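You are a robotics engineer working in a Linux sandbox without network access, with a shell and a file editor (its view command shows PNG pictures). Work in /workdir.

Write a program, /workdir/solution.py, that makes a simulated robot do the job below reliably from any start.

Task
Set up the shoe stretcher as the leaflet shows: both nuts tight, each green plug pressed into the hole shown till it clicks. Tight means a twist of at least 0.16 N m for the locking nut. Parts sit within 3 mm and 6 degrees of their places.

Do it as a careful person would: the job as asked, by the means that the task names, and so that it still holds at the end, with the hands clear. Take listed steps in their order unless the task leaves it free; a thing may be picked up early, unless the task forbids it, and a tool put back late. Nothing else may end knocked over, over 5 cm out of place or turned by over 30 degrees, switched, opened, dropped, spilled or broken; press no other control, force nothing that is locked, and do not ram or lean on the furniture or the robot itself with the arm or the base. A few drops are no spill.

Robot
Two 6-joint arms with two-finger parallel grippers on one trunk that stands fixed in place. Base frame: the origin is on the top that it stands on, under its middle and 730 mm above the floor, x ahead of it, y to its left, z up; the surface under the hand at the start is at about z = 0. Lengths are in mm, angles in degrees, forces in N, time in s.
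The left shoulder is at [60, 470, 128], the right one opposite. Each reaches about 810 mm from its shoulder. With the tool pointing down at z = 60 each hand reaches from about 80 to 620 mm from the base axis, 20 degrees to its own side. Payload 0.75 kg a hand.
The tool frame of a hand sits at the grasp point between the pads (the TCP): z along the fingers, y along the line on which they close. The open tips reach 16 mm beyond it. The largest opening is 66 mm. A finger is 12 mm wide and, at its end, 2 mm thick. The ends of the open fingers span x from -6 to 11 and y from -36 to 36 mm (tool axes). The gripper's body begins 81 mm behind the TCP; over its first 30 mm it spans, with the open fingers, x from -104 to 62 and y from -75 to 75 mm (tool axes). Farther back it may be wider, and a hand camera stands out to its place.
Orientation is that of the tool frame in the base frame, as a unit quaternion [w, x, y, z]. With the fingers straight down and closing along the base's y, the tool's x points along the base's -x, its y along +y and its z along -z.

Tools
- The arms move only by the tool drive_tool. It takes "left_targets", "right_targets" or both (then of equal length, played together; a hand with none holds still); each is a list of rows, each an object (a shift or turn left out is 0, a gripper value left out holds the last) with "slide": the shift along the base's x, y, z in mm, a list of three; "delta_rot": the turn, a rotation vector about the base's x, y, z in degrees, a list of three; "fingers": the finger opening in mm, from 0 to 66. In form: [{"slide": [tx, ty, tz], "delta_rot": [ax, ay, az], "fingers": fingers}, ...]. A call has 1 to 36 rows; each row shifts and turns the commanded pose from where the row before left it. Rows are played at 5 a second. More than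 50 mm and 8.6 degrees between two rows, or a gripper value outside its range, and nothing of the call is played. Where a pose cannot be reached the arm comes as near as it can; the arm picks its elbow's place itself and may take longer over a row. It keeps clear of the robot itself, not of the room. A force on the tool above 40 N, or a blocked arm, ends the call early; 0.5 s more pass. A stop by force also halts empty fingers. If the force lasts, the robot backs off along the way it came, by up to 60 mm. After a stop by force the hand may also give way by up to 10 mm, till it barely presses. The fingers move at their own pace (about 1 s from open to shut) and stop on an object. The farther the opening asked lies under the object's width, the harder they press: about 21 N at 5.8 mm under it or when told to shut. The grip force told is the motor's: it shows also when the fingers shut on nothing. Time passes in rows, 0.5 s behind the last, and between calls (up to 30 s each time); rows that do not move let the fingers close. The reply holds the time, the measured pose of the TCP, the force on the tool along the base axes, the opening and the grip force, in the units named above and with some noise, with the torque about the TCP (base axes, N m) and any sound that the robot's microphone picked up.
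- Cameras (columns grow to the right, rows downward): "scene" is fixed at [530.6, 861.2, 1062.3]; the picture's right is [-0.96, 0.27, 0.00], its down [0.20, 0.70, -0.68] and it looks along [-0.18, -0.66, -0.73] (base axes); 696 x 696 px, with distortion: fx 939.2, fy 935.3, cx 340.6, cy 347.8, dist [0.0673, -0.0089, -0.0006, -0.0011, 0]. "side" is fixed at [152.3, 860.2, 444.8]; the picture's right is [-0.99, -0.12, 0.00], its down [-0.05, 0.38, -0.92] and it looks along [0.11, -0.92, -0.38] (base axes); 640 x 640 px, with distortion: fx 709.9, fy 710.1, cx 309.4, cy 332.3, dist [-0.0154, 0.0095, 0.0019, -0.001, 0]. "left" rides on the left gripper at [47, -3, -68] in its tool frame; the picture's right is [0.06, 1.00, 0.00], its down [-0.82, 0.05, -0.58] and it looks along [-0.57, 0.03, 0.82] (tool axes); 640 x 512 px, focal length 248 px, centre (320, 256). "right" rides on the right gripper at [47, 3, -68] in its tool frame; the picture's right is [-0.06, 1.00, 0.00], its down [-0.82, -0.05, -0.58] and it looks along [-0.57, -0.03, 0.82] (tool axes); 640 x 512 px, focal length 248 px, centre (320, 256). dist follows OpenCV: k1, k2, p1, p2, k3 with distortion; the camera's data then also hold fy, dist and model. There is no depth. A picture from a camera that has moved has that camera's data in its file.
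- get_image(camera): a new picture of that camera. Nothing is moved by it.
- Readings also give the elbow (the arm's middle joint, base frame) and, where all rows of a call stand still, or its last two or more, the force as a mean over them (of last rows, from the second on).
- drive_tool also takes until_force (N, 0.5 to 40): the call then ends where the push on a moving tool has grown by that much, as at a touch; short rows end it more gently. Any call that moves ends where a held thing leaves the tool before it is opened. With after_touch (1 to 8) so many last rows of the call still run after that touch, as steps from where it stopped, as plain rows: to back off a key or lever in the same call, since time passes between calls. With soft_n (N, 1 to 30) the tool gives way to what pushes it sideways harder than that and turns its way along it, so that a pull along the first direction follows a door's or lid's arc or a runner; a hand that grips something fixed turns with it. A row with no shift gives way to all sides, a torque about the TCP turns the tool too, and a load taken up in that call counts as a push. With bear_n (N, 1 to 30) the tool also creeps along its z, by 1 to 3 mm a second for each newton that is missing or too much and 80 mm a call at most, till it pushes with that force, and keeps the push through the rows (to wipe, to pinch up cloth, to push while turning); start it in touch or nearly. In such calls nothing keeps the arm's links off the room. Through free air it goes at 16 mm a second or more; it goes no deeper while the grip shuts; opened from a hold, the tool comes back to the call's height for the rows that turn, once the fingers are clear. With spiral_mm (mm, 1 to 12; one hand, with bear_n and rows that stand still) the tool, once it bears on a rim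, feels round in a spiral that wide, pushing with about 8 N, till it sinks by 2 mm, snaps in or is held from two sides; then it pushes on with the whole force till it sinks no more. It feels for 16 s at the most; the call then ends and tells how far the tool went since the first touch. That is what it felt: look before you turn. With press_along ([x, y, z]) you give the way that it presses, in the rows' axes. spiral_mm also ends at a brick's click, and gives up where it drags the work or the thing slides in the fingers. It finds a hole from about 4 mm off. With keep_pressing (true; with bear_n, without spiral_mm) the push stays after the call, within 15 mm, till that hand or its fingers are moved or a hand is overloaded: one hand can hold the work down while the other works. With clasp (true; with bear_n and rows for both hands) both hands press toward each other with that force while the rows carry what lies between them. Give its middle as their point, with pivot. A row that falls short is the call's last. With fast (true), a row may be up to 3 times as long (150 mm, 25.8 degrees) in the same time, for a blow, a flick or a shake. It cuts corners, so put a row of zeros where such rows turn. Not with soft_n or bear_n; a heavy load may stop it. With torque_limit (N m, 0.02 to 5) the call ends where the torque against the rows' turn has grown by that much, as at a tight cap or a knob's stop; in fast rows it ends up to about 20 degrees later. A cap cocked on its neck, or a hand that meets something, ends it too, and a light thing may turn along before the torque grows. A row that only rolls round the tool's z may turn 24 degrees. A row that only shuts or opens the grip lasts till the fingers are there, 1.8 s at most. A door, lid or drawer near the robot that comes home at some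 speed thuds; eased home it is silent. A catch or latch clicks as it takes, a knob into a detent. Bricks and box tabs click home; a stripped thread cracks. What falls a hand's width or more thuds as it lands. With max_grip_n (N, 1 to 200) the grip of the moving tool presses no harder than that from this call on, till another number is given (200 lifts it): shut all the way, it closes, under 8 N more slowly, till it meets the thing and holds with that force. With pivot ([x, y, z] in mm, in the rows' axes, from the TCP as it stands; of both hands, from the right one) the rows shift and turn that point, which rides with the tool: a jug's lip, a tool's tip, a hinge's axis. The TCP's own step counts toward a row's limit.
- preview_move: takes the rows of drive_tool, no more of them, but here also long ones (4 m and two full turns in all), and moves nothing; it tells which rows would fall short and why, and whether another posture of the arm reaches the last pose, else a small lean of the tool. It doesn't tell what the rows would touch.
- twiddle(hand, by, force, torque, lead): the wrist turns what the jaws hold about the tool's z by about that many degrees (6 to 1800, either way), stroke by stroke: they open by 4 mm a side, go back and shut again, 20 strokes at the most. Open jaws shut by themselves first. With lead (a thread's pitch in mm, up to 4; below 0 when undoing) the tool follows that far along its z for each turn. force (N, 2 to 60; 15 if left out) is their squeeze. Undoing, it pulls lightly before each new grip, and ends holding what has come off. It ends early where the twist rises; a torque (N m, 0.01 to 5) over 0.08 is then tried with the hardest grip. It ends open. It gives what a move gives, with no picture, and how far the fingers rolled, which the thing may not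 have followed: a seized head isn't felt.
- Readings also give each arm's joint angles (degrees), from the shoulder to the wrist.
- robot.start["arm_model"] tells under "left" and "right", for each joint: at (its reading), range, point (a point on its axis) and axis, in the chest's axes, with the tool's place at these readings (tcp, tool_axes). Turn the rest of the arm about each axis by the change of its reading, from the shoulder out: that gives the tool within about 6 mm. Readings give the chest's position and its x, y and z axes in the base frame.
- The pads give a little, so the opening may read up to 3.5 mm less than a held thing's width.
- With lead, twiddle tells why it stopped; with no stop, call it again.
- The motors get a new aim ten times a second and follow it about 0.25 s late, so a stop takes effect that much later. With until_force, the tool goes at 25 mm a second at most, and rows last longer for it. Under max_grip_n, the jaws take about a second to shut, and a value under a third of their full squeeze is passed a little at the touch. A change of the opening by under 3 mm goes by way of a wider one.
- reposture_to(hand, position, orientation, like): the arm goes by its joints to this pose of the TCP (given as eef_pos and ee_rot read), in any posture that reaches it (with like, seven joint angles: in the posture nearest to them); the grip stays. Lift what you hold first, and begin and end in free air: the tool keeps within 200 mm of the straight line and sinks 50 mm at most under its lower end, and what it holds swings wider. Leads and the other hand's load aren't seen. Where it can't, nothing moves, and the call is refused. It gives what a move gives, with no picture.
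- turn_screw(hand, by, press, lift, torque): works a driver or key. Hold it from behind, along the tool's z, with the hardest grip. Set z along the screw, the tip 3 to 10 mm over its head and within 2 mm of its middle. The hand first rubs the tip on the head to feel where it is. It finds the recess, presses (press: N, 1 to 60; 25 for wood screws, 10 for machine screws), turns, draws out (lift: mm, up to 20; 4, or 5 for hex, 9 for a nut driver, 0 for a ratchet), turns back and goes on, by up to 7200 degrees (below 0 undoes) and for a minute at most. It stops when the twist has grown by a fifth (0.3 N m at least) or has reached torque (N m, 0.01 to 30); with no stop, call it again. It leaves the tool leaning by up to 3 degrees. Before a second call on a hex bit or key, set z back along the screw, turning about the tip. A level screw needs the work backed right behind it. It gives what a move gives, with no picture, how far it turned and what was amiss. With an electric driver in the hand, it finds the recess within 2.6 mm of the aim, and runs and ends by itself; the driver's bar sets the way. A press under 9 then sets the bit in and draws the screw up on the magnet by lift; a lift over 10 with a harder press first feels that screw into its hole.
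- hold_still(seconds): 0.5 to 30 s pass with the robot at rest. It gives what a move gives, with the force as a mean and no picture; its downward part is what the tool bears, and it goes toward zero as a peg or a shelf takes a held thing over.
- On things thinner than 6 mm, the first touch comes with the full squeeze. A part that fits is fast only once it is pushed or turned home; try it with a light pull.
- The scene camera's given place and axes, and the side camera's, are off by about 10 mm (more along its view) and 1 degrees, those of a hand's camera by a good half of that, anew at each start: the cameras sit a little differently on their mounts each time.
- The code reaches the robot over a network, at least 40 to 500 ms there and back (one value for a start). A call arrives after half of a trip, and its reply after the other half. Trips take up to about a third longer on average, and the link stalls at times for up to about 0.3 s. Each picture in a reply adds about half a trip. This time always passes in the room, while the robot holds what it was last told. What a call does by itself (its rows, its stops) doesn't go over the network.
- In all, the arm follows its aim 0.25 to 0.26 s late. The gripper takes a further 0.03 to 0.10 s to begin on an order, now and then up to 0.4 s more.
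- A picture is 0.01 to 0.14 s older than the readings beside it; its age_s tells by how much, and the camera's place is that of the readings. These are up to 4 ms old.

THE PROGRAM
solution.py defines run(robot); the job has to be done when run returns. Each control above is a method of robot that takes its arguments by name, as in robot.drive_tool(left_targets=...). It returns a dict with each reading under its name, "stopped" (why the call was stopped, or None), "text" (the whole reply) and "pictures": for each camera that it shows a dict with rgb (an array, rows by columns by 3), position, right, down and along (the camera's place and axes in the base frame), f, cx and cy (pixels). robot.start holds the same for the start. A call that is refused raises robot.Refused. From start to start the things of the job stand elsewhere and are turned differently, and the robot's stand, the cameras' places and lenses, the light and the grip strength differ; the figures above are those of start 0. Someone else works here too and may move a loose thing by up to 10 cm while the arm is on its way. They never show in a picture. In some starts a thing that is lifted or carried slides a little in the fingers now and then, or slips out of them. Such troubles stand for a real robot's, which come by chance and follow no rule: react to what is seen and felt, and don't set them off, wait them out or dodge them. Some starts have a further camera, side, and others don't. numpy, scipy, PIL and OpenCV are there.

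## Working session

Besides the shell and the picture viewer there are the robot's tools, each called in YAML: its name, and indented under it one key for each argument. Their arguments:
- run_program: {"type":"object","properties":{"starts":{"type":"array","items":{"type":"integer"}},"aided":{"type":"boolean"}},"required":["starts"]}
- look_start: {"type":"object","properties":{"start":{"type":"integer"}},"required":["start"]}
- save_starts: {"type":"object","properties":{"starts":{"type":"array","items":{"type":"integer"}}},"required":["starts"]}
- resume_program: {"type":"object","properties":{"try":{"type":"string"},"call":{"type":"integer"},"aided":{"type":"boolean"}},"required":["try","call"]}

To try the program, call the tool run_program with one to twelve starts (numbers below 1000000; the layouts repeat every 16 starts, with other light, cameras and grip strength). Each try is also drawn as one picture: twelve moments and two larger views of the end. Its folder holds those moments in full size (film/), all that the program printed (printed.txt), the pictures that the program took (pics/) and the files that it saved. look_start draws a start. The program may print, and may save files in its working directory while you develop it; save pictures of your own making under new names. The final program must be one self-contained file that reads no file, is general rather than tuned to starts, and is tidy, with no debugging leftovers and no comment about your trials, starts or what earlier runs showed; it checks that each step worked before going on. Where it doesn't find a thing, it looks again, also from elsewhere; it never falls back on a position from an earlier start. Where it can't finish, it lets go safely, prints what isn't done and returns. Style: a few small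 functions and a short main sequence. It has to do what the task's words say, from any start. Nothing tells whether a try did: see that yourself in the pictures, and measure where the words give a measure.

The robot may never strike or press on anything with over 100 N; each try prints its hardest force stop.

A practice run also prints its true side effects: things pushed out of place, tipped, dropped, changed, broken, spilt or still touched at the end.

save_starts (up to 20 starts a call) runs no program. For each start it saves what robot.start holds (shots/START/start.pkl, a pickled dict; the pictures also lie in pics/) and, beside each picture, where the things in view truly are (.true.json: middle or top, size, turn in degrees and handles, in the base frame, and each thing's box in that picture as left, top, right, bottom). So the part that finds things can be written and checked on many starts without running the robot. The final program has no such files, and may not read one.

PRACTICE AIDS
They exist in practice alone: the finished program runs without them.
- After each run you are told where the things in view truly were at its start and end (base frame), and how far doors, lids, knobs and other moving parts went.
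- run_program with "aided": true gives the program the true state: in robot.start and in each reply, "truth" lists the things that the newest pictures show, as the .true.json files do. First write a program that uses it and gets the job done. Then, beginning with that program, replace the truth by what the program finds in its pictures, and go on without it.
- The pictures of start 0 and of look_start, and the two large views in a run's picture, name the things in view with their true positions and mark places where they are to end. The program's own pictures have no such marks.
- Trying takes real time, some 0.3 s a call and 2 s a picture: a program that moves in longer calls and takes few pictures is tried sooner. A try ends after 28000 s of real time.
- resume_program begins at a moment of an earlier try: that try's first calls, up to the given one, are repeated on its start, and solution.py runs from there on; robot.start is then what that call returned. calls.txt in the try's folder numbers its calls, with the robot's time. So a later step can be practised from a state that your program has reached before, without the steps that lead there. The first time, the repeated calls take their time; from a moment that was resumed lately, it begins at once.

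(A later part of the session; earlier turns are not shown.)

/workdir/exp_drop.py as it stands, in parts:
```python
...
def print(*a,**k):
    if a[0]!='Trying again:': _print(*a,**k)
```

run_program:
  starts: [524,525,526,527,528,529,530,531,532,533,534,535]

```text
start 524: the program ran to its end; ended at 1679 s after 1115 calls; force stops 0; side effects: none; picture: runs/044_start524/film.png
truly, at the start (base frame, mm): long pale toe block middle [380.0, 133.0, 38.0], turned -90.0 degrees; short pale toe block middle [390.0, 212.0, 38.0], turned -90.0 degrees; pale heel block middle [412.0, 300.0, 32.0], turned -90.0 degrees; long dark toe block middle [380.0, -243.0, 38.0], turned -90.0 degrees; short dark toe block middle [501.0, -346.0, 38.0], turned 9.0 degrees; dark heel block middle [412.0, -410.0, 32.0], turned -90.0 degrees; bunion plug middle [245.0, 113.0, 23.0], turned 14.0 degrees; bunion plug middle [164.0, 176.0, 11.0], turned 95.0 degrees; locking nut middle [177.0, 129.0, 14.0], turned 87.0 degrees; bunion plug middle [427.0, -494.0, 11.0], turned -121.0 degrees; bunion plug middle [245.0, -392.0, 23.0], turned 56.0 degrees; locking nut middle [341.0, -443.0, 20.0], turned -118.0 degrees; shoe stretcher bed middle [350.0, -55.0, 53.0], turned -90.0 degrees; cream work board middle [350.0, -55.0, 12.0], turned -90.0 degrees; shoe stretcher leaflet middle [625.0, -49.0, 133.0], turned -90.0 degrees
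truly, at the end (base frame, mm): long pale toe block middle [289.0, -11.0, 66.0], turned -90.0 degrees; short pale toe block middle [300.0, 45.0, 66.0], turned -90.0 degrees; pale heel block middle [446.0, 17.0, 60.0], turned -87.0 degrees; long dark toe block middle [289.0, -99.0, 66.0], turned -90.0 degrees; short dark toe block middle [299.0, -154.0, 66.0], turned -90.0 degrees; dark heel block middle [446.0, -127.0, 60.0], turned -90.0 degrees; bunion plug middle [316.0, -8.0, 84.0], turned 61.0 degrees; bunion plug middle [275.0, 42.0, 73.0], turned 125.0 degrees; locking nut middle [444.0, 17.0, 88.0], turned -74.0 degrees; bunion plug middle [316.0, -151.0, 82.0], turned 176.0 degrees; bunion plug middle [274.0, -102.0, 76.0], turned 160.0 degrees; locking nut middle [444.0, -127.0, 88.0], turned -78.0 degrees
Trying again: the locking nut is not where it was
The shoe stretcher is set up.

start 525: the program ran to its end; ended at 2141 s after 1413 calls; force stops 0; side effects: none; picture: runs/044_start525/film.png
truly, at the start (base frame, mm): long pale toe block middle [380.0, 83.0, 38.0], turned -90.0 degrees; short pale toe block middle [390.0, 162.0, 38.0], turned -90.0 degrees; pale heel block middle [412.0, 250.0, 32.0], turned -90.0 degrees; long dark toe block middle [413.0, -290.0, 38.0], turned -96.0 degrees; short dark toe block middle [390.0, -372.0, 38.0], turned -90.0 degrees; dark heel block middle [412.0, -460.0, 32.0], turned -90.0 degrees; bunion plug middle [206.0, 57.0, 23.0], turned 13.0 degrees; bunion plug middle [157.0, 145.0, 11.0], turned -14.0 degrees; locking nut middle [310.0, 250.0, 20.0], turned -90.0 degrees; bunion plug middle [287.0, -538.0, 11.0], turned -40.0 degrees; bunion plug middle [157.0, -183.0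, 11.0], turned 23.0 degrees; locking nut middle [207.0, -475.0, 20.0], turned 149.0 degrees; shoe stretcher bed middle [350.0, -105.0, 53.0], turned -90.0 degrees; cream work board middle [350.0, -105.0, 12.0], turned -90.0 degrees; shoe stretcher leaflet middle [632.0, -81.0, 133.0], turned -91.0 degrees
truly, at the end (base frame, mm): long pale toe block middle [290.0, -60.0, 66.0], turned -90.0 degrees; short pale toe block middle [300.0, -4.0, 66.0], turned -90.0 degrees; pale heel block middle [447.0, -33.0, 60.0], turned -90.0 degrees; long dark toe block middle [290.0, -148.0, 66.0], turned -90.0 degrees; short dark toe block middle [300.0, -203.0, 66.0], turned -90.0 degrees; dark heel block middle [446.0, -176.0, 60.0], turned -89.0 degrees; bunion plug middle [317.0, -58.0, 84.0], turned -46.0 degrees; bunion plug middle [275.0, -7.0, 73.0], turned 46.0 degrees; locking nut middle [445.0, -32.0, 88.0], turned 34.0 degrees; bunion plug middle [317.0, -201.0, 82.0], turned -114.0 degrees; bunion plug middle [275.0, -151.0, 76.0], turned -23.0 degrees; locking nut middle [445.0, -176.0, 88.0], turned -139.0 degrees; shoe stretcher bed middle [350.0, -104.0, 53.0], turned -90.0 degrees; cream work board middle [350.0, -105.0, 12.0], turned -90.0 degrees
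Trying again: the locking nut does not go in
Trying again: the locking nut is not where it was
The shoe stretcher is set up.

start 526: the program ran to its end; ended at 1759 s after 1054 calls; force stops 0; side effects: none; picture: runs/044_start526/film.png
truly, at the start (base frame, mm): long pale toe block middle [136.0, -4.0, 26.0], turned -144.0 degrees; short pale toe block middle [390.0, 212.0, 38.0], turned -90.0 degrees; pale heel block middle [412.0, 300.0, 32.0], turned -90.0 degrees; long dark toe block middle [380.0, -243.0, 38.0], turned -90.0 degrees; short dark toe block middle [390.0, -322.0, 38.0], turned -90.0 degrees; dark heel block middle [412.0, -410.0, 32.0], turned -90.0 degrees; bunion plug middle [496.0, 225.0, 23.0], turned 149.0 degrees; bunion plug middle [152.0, -106.0, 11.0], turned -122.0 degrees; locking nut middle [154.0, 107.0, 8.0], turned 132.0 degrees; bunion plug middle [278.0, -418.0, 23.0], turned 1.0 degrees; bunion plug middle [230.0, -412.0, 23.0], turned 35.0 degrees; locking nut middle [260.0, -253.0, 20.0], turned 114.0 degrees; shoe stretcher bed middle [350.0, -55.0, 53.0], turned -90.0 degrees; cream work board middle [350.0, -55.0, 12.0], turned -90.0 degrees; shoe stretcher leaflet middle [633.0, -85.0, 133.0], turned -90.0 degrees
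truly, at the end (base frame, mm): long pale toe block middle [290.0, -10.0, 66.0], turned -90.0 degrees; short pale toe block middle [301.0, 44.0, 66.0], turned -90.0 degrees; pale heel block middle [447.0, 17.0, 60.0], turned -90.0 degrees; long dark toe block middle [291.0, -99.0, 66.0], turned -90.0 degrees; short dark toe block middle [301.0, -154.0, 66.0], turned -90.0 degrees; dark heel block middle [447.0, -127.0, 60.0], turned -90.0 degrees; bunion plug middle [276.0, 42.0, 73.0], turned 148.0 degrees; bunion plug middle [317.0, -8.0, 84.0], turned -167.0 degrees; locking nut middle [445.0, 17.0, 88.0], turned -25.0 degrees; bunion plug middle [276.0, -102.0, 76.0], turned -107.0 degrees; bunion plug middle [318.0, -151.0, 82.0], turned -54.0 degrees; locking nut middle [445.0, -127.0, 88.0], turned 96.0 degrees
Trying again: the pale heel block is not where it was
The shoe stretcher is set up.

start 527: the program ran to its end; ended at 1557 s after 1068 calls; force stops 0; side effects: none; picture: runs/044_start527/film.png
truly, at the start (base frame, mm): long pale toe block middle [380.0, 183.0, 38.0], turned -90.0 degrees; short pale toe block middle [390.0, 262.0, 38.0], turned -90.0 degrees; pale heel block middle [412.0, 350.0, 32.0], turned -90.0 degrees; long dark toe block middle [380.0, -193.0, 38.0], turned -90.0 degrees; short dark toe block middle [175.0, -336.0, 33.0], turned -157.0 degrees; dark heel block middle [412.0, -360.0, 32.0], turned -90.0 degrees; bunion plug middle [181.0, 225.0, 11.0], turned 21.0 degrees; bunion plug middle [451.0, 456.0, 11.0], turned -121.0 degrees; locking nut middle [245.0, 165.0, 20.0], turned -103.0 degrees; bunion plug middle [184.0, -27.0, 11.0], turned 100.0 degrees; bunion plug middle [272.0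, -234.0, 23.0], turned 0.0 degrees; locking nut middle [454.0, -446.0, 8.0], turned 66.0 degrees; shoe stretcher bed middle [350.0, -5.0, 53.0], turned -90.0 degrees; cream work board middle [350.0, -5.0, 12.0], turned -90.0 degrees; shoe stretcher leaflet middle [633.0, -13.0, 133.0], turned -91.0 degrees
truly, at the end (base frame, mm): long pale toe block middle [289.0, 39.0, 66.0], turned -90.0 degrees; short pale toe block middle [300.0, 95.0, 66.0], turned -91.0 degrees; pale heel block middle [447.0, 67.0, 60.0], turned -90.0 degrees; long dark toe block middle [290.0, -49.0, 66.0], turned -91.0 degrees; short dark toe block middle [299.0, -105.0, 66.0], turned -90.0 degrees; dark heel block middle [447.0, -76.0, 60.0], turned -90.0 degrees; bunion plug middle [275.0, 93.0, 73.0], turned 170.0 degrees; bunion plug middle [316.0, 42.0, 84.0], turned 11.0 degrees; locking nut middle [444.0, 68.0, 88.0], turned -139.0 degrees; bunion plug middle [274.0, -51.0, 76.0], turned 117.0 degrees; bunion plug middle [316.0, -102.0, 82.0], turned 14.0 degrees; locking nut middle [445.0, -76.0, 88.0], turned -22.0 degrees
The shoe stretcher is set up.

start 528: the program ran to its end; ended at 1631 s after 1041 calls; force stops 0; side effects: none; picture: runs/044_start528/film.png
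truly, at the start (base frame, mm): long pale toe block middle [380.0, 133.0, 38.0], turned -90.0 degrees; short pale toe block middle [390.0, 212.0, 38.0], turned -90.0 degrees; pale heel block middle [412.0, 300.0, 32.0], turned -90.0 degrees; long dark toe block middle [139.0, -234.0, 33.0], turned -82.0 degrees; short dark toe block middle [390.0, -322.0, 38.0], turned -90.0 degrees; dark heel block middle [412.0, -410.0, 32.0], turned -90.0 degrees; bunion plug middle [482.0, 210.0, 23.0], turned 95.0 degrees; bunion plug middle [165.0, 186.0, 11.0], turned 116.0 degrees; locking nut middle [180.0, 142.0, 8.0], turned -101.0 degrees; bunion plug middle [491.0, -334.0, 23.0], turned 74.0 degrees; bunion plug middle [415.0, -243.0, 23.0], turned 71.0 degrees; locking nut middle [516.0, -413.0, 14.0], turned 66.0 degrees; shoe stretcher bed middle [350.0, -55.0, 53.0], turned -90.0 degrees; cream work board middle [350.0, -55.0, 12.0], turned -90.0 degrees; shoe stretcher leaflet middle [628.0, -26.0, 133.0], turned -92.0 degrees
truly, at the end (base frame, mm): long pale toe block middle [290.0, -10.0, 66.0], turned -90.0 degrees; short pale toe block middle [300.0, 45.0, 66.0], turned -90.0 degrees; pale heel block middle [447.0, 18.0, 60.0], turned -88.0 degrees; long dark toe block middle [290.0, -99.0, 66.0], turned -90.0 degrees; short dark toe block middle [300.0, -154.0, 66.0], turned -90.0 degrees; dark heel block middle [447.0, -126.0, 60.0], turned -89.0 degrees; bunion plug middle [275.0, 42.0, 73.0], turned 108.0 degrees; bunion plug middle [317.0, -7.0, 84.0], turned 176.0 degrees; locking nut middle [445.0, 18.0, 88.0], turned 40.0 degrees; bunion plug middle [317.0, -151.0, 83.0], turned 87.0 degrees; bunion plug middle [275.0, -102.0, 76.0], turned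 22.0 degrees; locking nut middle [445.0, -126.0, 88.0], turned -141.0 degrees
The shoe stretcher is set up.

start 529: the program ran to its end; ended at 1842 s after 1221 calls; force stops 0; side effects: none; picture: runs/044_start529/film.png
truly, at the start (base frame, mm): long pale toe block middle [380.0, 133.0, 38.0], turned -90.0 degrees; short pale toe block middle [390.0, 212.0, 38.0], turned -90.0 degrees; pale heel block middle [412.0, 300.0, 32.0], turned -90.0 degrees; long dark toe block middle [380.0, -243.0, 38.0], turned -90.0 degrees; short dark toe block middle [406.0, -321.0, 38.0], turned 88.0 degrees; dark heel block middle [412.0, -410.0, 32.0], turned -90.0 degrees; bunion plug middle [496.0, 262.0, 23.0], turned -49.0 degrees; bunion plug middle [524.0, 147.0, 12.0], turned -30.0 degrees; locking nut middle [259.0, 131.0, 20.0], turned 84.0 degrees; bunion plug middle [272.0, -235.0, 23.0], turned -123.0 degrees; bunion plug middle [130.0, -284.0, 10.0], turned -90.0 degrees; locking nut middle [279.0, -445.0, 20.0], turned -78.0 degrees; shoe stretcher bed middle [350.0, -55.0, 53.0], turned -90.0 degrees; cream work board middle [350.0, -55.0, 12.0], turned -90.0 degrees; shoe stretcher leaflet middle [630.0, -55.0, 133.0], turned -90.0 degrees
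truly, at the end (base frame, mm): long pale toe block middle [290.0, -10.0, 66.0], turned -90.0 degrees; short pale toe block middle [299.0, 45.0, 66.0], turned -89.0 degrees; pale heel block middle [446.0, 18.0, 60.0], turned -90.0 degrees; long dark toe block middle [290.0, -99.0, 66.0], turned -89.0 degrees; short dark toe block middle [301.0, -154.0, 66.0], turned -90.0 degrees; dark heel block middle [447.0, -126.0, 60.0], turned -90.0 degrees; bunion plug middle [274.0, 42.0, 73.0], turned -32.0 degrees; bunion plug middle [317.0, -7.0, 84.0], turned 162.0 degrees; locking nut middle [445.0, 18.0, 88.0], turned -159.0 degrees; bunion plug middle [275.0, -102.0, 76.0], turned 163.0 degrees; bunion plug middle [317.0, -151.0, 82.0], turned 9.0 degrees; locking nut middle [445.0, -126.0, 88.0], turned -83.0 degrees
Trying again: the long dark toe block is not where it was
The shoe stretcher is set up.

start 530: the program ran to its end; ended at 1591 s after 986 calls; force stops 0; side effects: none; picture: runs/044_start530/film.png
truly, at the start (base frame, mm): long pale toe block middle [380.0, 183.0, 38.0], turned -90.0 degrees; short pale toe block middle [390.0, 262.0, 38.0], turned -90.0 degrees; pale heel block middle [412.0, 350.0, 32.0], turned -90.0 degrees; long dark toe block middle [380.0, -193.0, 38.0], turned -90.0 degrees; short dark toe block middle [390.0, -272.0, 38.0], turned -90.0 degrees; dark heel block middle [412.0, -360.0, 32.0], turned -90.0 degrees; bunion plug middle [148.0, 259.0, 11.0], turned 152.0 degrees; bunion plug middle [154.0, 77.0, 11.0], turned 34.0 degrees; locking nut middle [208.0, 224.0, 20.0], turned 4.0 degrees; bunion plug middle [238.0, -347.0, 23.0], turned 122.0 degrees; bunion plug middle [293.0,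 -350.0, 23.0], turned 70.0 degrees; locking nut middle [142.0, -192.0, 8.0], turned -130.0 degrees; shoe stretcher bed middle [350.0, -5.0, 53.0], turned -90.0 degrees; cream work board middle [350.0, -5.0, 12.0], turned -90.0 degrees; shoe stretcher leaflet middle [620.0, 90.0, 133.0], turned -90.0 degrees
truly, at the end (base frame, mm): long pale toe block middle [290.0, 40.0, 66.0], turned -90.0 degrees; short pale toe block middle [301.0, 94.0, 66.0], turned -90.0 degrees; pale heel block middle [448.0, 66.0, 60.0], turned -90.0 degrees; long dark toe block middle [291.0, -49.0, 66.0], turned -91.0 degrees; short dark toe block middle [301.0, -105.0, 66.0], turned -90.0 degrees; dark heel block middle [448.0, -77.0, 60.0], turned -90.0 degrees; bunion plug middle [276.0, 92.0, 73.0], turned -133.0 degrees; bunion plug middle [317.0, 43.0, 84.0], turned 123.0 degrees; locking nut middle [446.0, 67.0, 88.0], turned 39.0 degrees; bunion plug middle [276.0, -51.0, 76.0], turned 74.0 degrees; bunion plug middle [318.0, -102.0, 82.0], turned 56.0 degrees; locking nut middle [446.0, -77.0, 88.0], turned 156.0 degrees
The shoe stretcher is set up.

start 531: the program ran to its end; ended at 1753 s after 1142 calls; force stops 0; side effects: none; picture: runs/044_start531/film.png
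truly, at the start (base frame, mm): long pale toe block middle [381.0, 134.0, 38.0], turned -90.0 degrees; short pale toe block middle [153.0, 128.0, 33.0], turned -88.0 degrees; pale heel block middle [413.0, 301.0, 32.0], turned -90.0 degrees; long dark toe block middle [424.0, -247.0, 38.0], turned -114.0 degrees; short dark toe block middle [160.0, -310.0, 26.0], turned 176.0 degrees; dark heel block middle [414.0, -406.0, 32.0], turned -90.0 degrees; bunion plug middle [257.0, 155.0, 23.0], turned -118.0 degrees; bunion plug middle [503.0, 290.0, 23.0], turned 88.0 degrees; locking nut middle [311.0, 301.0, 20.0], turned -90.0 degrees; bunion plug middle [459.0, -542.0, 10.0], turned 11.0 degrees; bunion plug middle [376.0, -316.0, 23.0], turned -167.0 degrees; locking nut middle [297.0, -382.0, 20.0], turned -147.0 degrees; shoe stretcher bed middle [351.0, -54.0, 53.0], turned -90.0 degrees; cream work board middle [351.0, -54.0, 12.0], turned -90.0 degrees; shoe stretcher leaflet middle [619.0, -44.0, 133.0], turned -90.0 degrees
truly, at the end (base frame, mm): long pale toe block middle [290.0, -9.0, 66.0], turned -90.0 degrees; short pale toe block middle [301.0, 47.0, 66.0], turned -90.0 degrees; pale heel block middle [447.0, 19.0, 60.0], turned -90.0 degrees; long dark toe block middle [290.0, -97.0, 66.0], turned -90.0 degrees; short dark toe block middle [301.0, -152.0, 66.0], turned -90.0 degrees; dark heel block middle [447.0, -124.0, 60.0], turned -90.0 degrees; bunion plug middle [317.0, -6.0, 84.0], turned -72.0 degrees; bunion plug middle [276.0, 44.0, 73.0], turned 88.0 degrees; locking nut middle [445.0, 20.0, 88.0], turned -143.0 degrees; bunion plug middle [318.0, -149.0, 82.0], turned -123.0 degrees; bunion plug middle [275.0, -100.0, 76.0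], turned 149.0 degrees; locking nut middle [445.0, -124.0, 88.0], turned 162.0 degrees
The shoe stretcher is set up.

start 532: the program ran to its end; ended at 1471 s after 940 calls; force stops 0; side effects: none; picture: runs/044_start532/film.png
truly, at the start (base frame, mm): long pale toe block middle [380.0, 83.0, 38.0], turned -90.0 degrees; short pale toe block middle [390.0, 162.0, 38.0], turned -90.0 degrees; pale heel block middle [412.0, 250.0, 32.0], turned -90.0 degrees; long dark toe block middle [445.0, -282.0, 38.0], turned -86.0 degrees; short dark toe block middle [141.0, -245.0, 26.0], turned -154.0 degrees; dark heel block middle [412.0, -460.0, 32.0], turned -90.0 degrees; bunion plug middle [204.0, 145.0, 23.0], turned -4.0 degrees; bunion plug middle [144.0, 15.0, 11.0], turned -150.0 degrees; locking nut middle [248.0, 88.0, 20.0], turned 142.0 degrees; bunion plug middle [329.0, -383.0, 23.0], turned -169.0 degrees; bunion plug middle [280.0, -318.0, 23.0], turned 3.0 degrees; locking nut middle [271.0, -452.0, 20.0], turned 28.0 degrees; shoe stretcher bed middle [350.0, -105.0, 53.0], turned -90.0 degrees; cream work board middle [350.0, -105.0, 12.0], turned -90.0 degrees; shoe stretcher leaflet middle [636.0, -75.0, 133.0], turned -90.0 degrees
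truly, at the end (base frame, mm): long pale toe block middle [291.0, -61.0, 66.0], turned -90.0 degrees; short pale toe block middle [301.0, -5.0, 66.0], turned -90.0 degrees; pale heel block middle [448.0, -33.0, 60.0], turned -90.0 degrees; long dark toe block middle [291.0, -149.0, 66.0], turned -90.0 degrees; short dark toe block middle [301.0, -204.0, 66.0], turned -90.0 degrees; dark heel block middle [448.0, -177.0, 60.0], turned -90.0 degrees; bunion plug middle [276.0, -7.0, 73.0], turned -4.0 degrees; bunion plug middle [318.0, -58.0, 84.0], turned -15.0 degrees; locking nut middle [446.0, -33.0, 88.0], turned 97.0 degrees; bunion plug middle [318.0, -201.0, 82.0], turned -156.0 degrees; bunion plug middle [276.0, -151.0, 76.0], turned 3.0 degrees; locking nut middle [446.0, -177.0, 88.0], turned 42.0 degrees; shoe stretcher bed middle [351.0, -105.0, 53.0], turned -90.0 degrees
The shoe stretcher is set up.

start 533: the program ran to its end; ended at 1767 s after 1231 calls; force stops 0; side effects: none; picture: runs/044_start533/film.png
truly, at the start (base frame, mm): long pale toe block middle [380.0, 133.0, 38.0], turned -90.0 degrees; short pale toe block middle [390.0, 212.0, 38.0], turned -90.0 degrees; pale heel block middle [412.0, 300.0, 32.0], turned -90.0 degrees; long dark toe block middle [380.0, -243.0, 38.0], turned -90.0 degrees; short dark toe block middle [390.0, -322.0, 38.0], turned -90.0 degrees; dark heel block middle [412.0, -410.0, 32.0], turned -90.0 degrees; bunion plug middle [156.0, 190.0, 11.0], turned -156.0 degrees; bunion plug middle [474.0, 348.0, 27.0], turned 129.0 degrees; locking nut middle [226.0, 136.0, 20.0], turned -28.0 degrees; bunion plug middle [429.0, -527.0, 11.0], turned -52.0 degrees; bunion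 plug middle [152.0, -214.0, 11.0], turned 166.0 degrees; locking nut middle [184.0, -335.0, 12.0], turned -142.0 degrees; shoe stretcher bed middle [350.0, -55.0, 53.0], turned -90.0 degrees; cream work board middle [350.0, -55.0, 12.0], turned -90.0 degrees; shoe stretcher leaflet middle [634.0, -46.0, 133.0], turned -92.0 degrees
truly, at the end (base frame, mm): long pale toe block middle [290.0, -11.0, 66.0], turned -90.0 degrees; short pale toe block middle [301.0, 44.0, 66.0], turned -90.0 degrees; pale heel block middle [448.0, 16.0, 60.0], turned -90.0 degrees; long dark toe block middle [291.0, -100.0, 66.0], turned -90.0 degrees; short dark toe block middle [301.0, -154.0, 66.0], turned -90.0 degrees; dark heel block middle [448.0, -127.0, 60.0], turned -90.0 degrees; bunion plug middle [276.0, 41.0, 73.0], turned -109.0 degrees; bunion plug middle [317.0, -9.0, 84.0], turned -27.0 degrees; locking nut middle [446.0, 17.0, 88.0], turned 83.0 degrees; bunion plug middle [318.0, -152.0, 82.0], turned 154.0 degrees; bunion plug middle [276.0, -102.0, 76.0], turned 76.0 degrees; locking nut middle [446.0, -127.0, 88.0], turned 95.0 degrees
Trying again: the plug is not where it was
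The shoe stretcher is set up.

start 534: the program ran to its end; ended at 1492 s after 986 calls; force stops 0; side effects: none; picture: runs/044_start534/film.png
truly, at the start (base frame, mm): long pale toe block middle [380.0, 183.0, 38.0], turned -90.0 degrees; short pale toe block middle [390.0, 262.0, 38.0], turned -90.0 degrees; pale heel block middle [412.0, 350.0, 32.0], turned -90.0 degrees; long dark toe block middle [380.0, -193.0, 38.0], turned -90.0 degrees; short dark toe block middle [455.0, -277.0, 38.0], turned 97.0 degrees; dark heel block middle [412.0, -360.0, 32.0], turned -90.0 degrees; bunion plug middle [178.0, 32.0, 11.0], turned 83.0 degrees; bunion plug middle [164.0, 239.0, 11.0], turned 101.0 degrees; locking nut middle [163.0, 191.0, 8.0], turned 140.0 degrees; bunion plug middle [446.0, -442.0, 11.0], turned -114.0 degrees; bunion plug middle [240.0, -246.0, 26.0], turned 170.0 degrees; locking nut middle [488.0, -382.0, 20.0], turned -71.0 degrees; shoe stretcher bed middle [350.0, -5.0, 53.0], turned -90.0 degrees; cream work board middle [350.0, -5.0, 12.0], turned -90.0 degrees; shoe stretcher leaflet middle [633.0, -2.0, 133.0], turned -91.0 degrees
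truly, at the end (base frame, mm): long pale toe block middle [290.0, 40.0, 66.0], turned -90.0 degrees; short pale toe block middle [300.0, 95.0, 66.0], turned -89.0 degrees; pale heel block middle [447.0, 67.0, 60.0], turned -90.0 degrees; long dark toe block middle [290.0, -48.0, 66.0], turned -90.0 degrees; short dark toe block middle [300.0, -104.0, 66.0], turned -90.0 degrees; dark heel block middle [447.0, -76.0, 60.0], turned -90.0 degrees; bunion plug middle [317.0, 42.0, 84.0], turned 98.0 degrees; bunion plug middle [275.0, 92.0, 73.0], turned 116.0 degrees; locking nut middle [445.0, 68.0, 88.0], turned -83.0 degrees; bunion plug middle [317.0, -101.0, 82.0], turned 172.0 degrees; bunion plug middle [275.0, -51.0, 76.0], turned 125.0 degrees; locking nut middle [445.0, -76.0, 88.0], turned -87.0 degrees
Trying again: the dark heel block is not where it was
The shoe stretcher is set up.

start 535: the program ran to its end; ended at 1505 s after 1140 calls; force stops 0; side effects: none; picture: runs/044_start535/film.png
truly, at the start (base frame, mm): long pale toe block middle [380.0, 133.0, 38.0], turned -90.0 degrees; short pale toe block middle [490.0, 209.0, 38.0], turned -112.0 degrees; pale heel block middle [412.0, 300.0, 32.0], turned -90.0 degrees; long dark toe block middle [380.0, -243.0, 38.0], turned -90.0 degrees; short dark toe block middle [390.0, -322.0, 38.0], turned -90.0 degrees; dark heel block middle [412.0, -410.0, 32.0], turned -90.0 degrees; bunion plug middle [152.0, 143.0, 11.0], turned -172.0 degrees; bunion plug middle [157.0, 91.0, 11.0], turned 8.0 degrees; locking nut middle [183.0, 187.0, 10.0], turned 100.0 degrees; bunion plug middle [159.0, -146.0, 11.0], turned 52.0 degrees; bunion plug middle [152.0, -230.0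, 11.0], turned -59.0 degrees; locking nut middle [149.0, -345.0, 8.0], turned 155.0 degrees; shoe stretcher bed middle [350.0, -55.0, 53.0], turned -90.0 degrees; cream work board middle [350.0, -55.0, 12.0], turned -90.0 degrees; shoe stretcher leaflet middle [630.0, -55.0, 133.0], turned -90.0 degrees
truly, at the end (base frame, mm): long pale toe block middle [290.0, -10.0, 66.0], turned -90.0 degrees; short pale toe block middle [299.0, 45.0, 66.0], turned -90.0 degrees; pale heel block middle [447.0, 18.0, 60.0], turned -87.0 degrees; long dark toe block middle [290.0, -99.0, 66.0], turned -90.0 degrees; short dark toe block middle [300.0, -154.0, 66.0], turned -90.0 degrees; dark heel block middle [447.0, -126.0, 60.0], turned -90.0 degrees; bunion plug middle [274.0, 43.0, 73.0], turned -128.0 degrees; bunion plug middle [317.0, -8.0, 84.0], turned -37.0 degrees; locking nut middle [445.0, 18.0, 88.0], turned -134.0 degrees; bunion plug middle [275.0, -102.0, 76.0], turned 52.0 degrees; bunion plug middle [317.0, -151.0, 82.0], turned -90.0 degrees; locking nut middle [445.0, -126.0, 88.0], turned 35.0 degrees
Trying again: the pale heel block is not where it was
The shoe stretcher is set up.
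```

View /workdir/runs/044_start525/film.png

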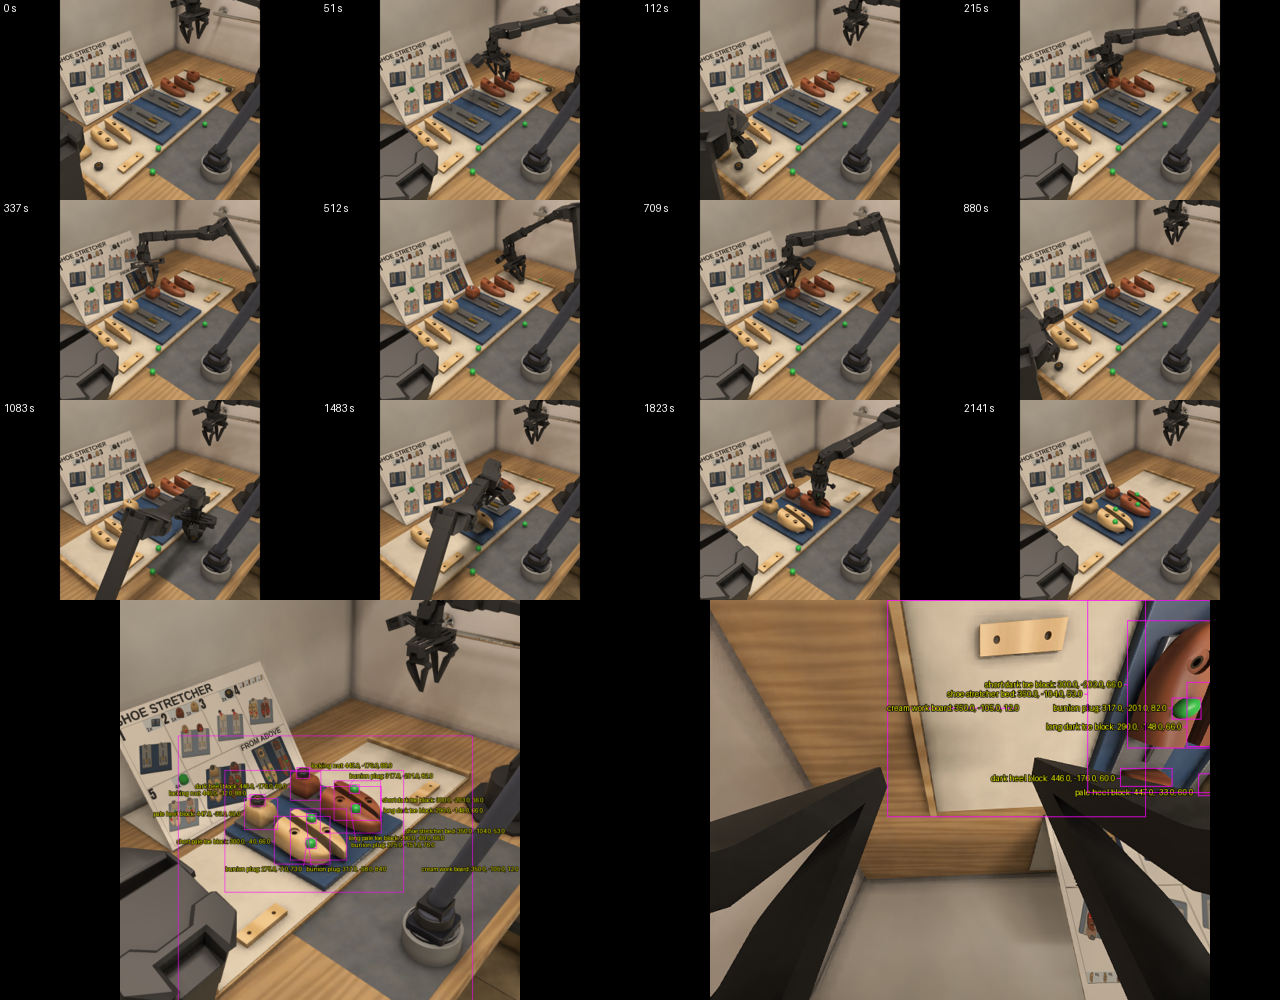

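```bash
cd /workdir; ls runs/044_start525; ls runs/044_start525/pics | wc -l; sed -n '300,303p' runs/044_start525/calls.txt | cut -c1-200; cat runs/044_start525/printed.txt | cut -c1-200 | tail -5; grep -c -i "snap\|click\|thud" runs/044_start525/calls.txt
```

```text
calls.txt
film
film.png
pics
printed.txt
solution.py
380
300 435.2 s drive_tool
301 436.3 s drive_tool
302 437.4 s drive_tool
303 438.4 s drive_tool
Trying again: the locking nut does not go in
Trying again: the locking nut is not where it was
The shoe stretcher is set up.
0
```

```bash
cd /workdir && cat > t109.py <<'E'
import cv2,glob,numpy as np
d='runs/044_start525';T=[float(l.split()[1]) for l in open(d+'/calls.txt') if 'get_image' in l]
F=sorted((x for x in glob.glob(d+'/pics/*.png') if '/000_' not in x),key=lambda x:int(x.split('/')[-1].split('_')[0]))
S=[(t,f) for t,f in zip(T,F) if 235<t<560];print(len(T),len(F),len(S));ims=[]
for t,f in S[:48]:
    im=cv2.resize(cv2.imread(f)[130:370,200:440][::-1,::-1],(190,190));cv2.putText(im,'%d'%t,(3,14),0,.5,(0,255,255),1);ims.append(im)
ims+=[0*ims[0]]*(-len(ims)%8)
cv2.imwrite('tmp/v2.png',np.vstack([np.hstack(ims[i:i+8]) for i in range(0,len(ims),8)]))
E
python3 t109.py
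```

```text
186 186 22
```

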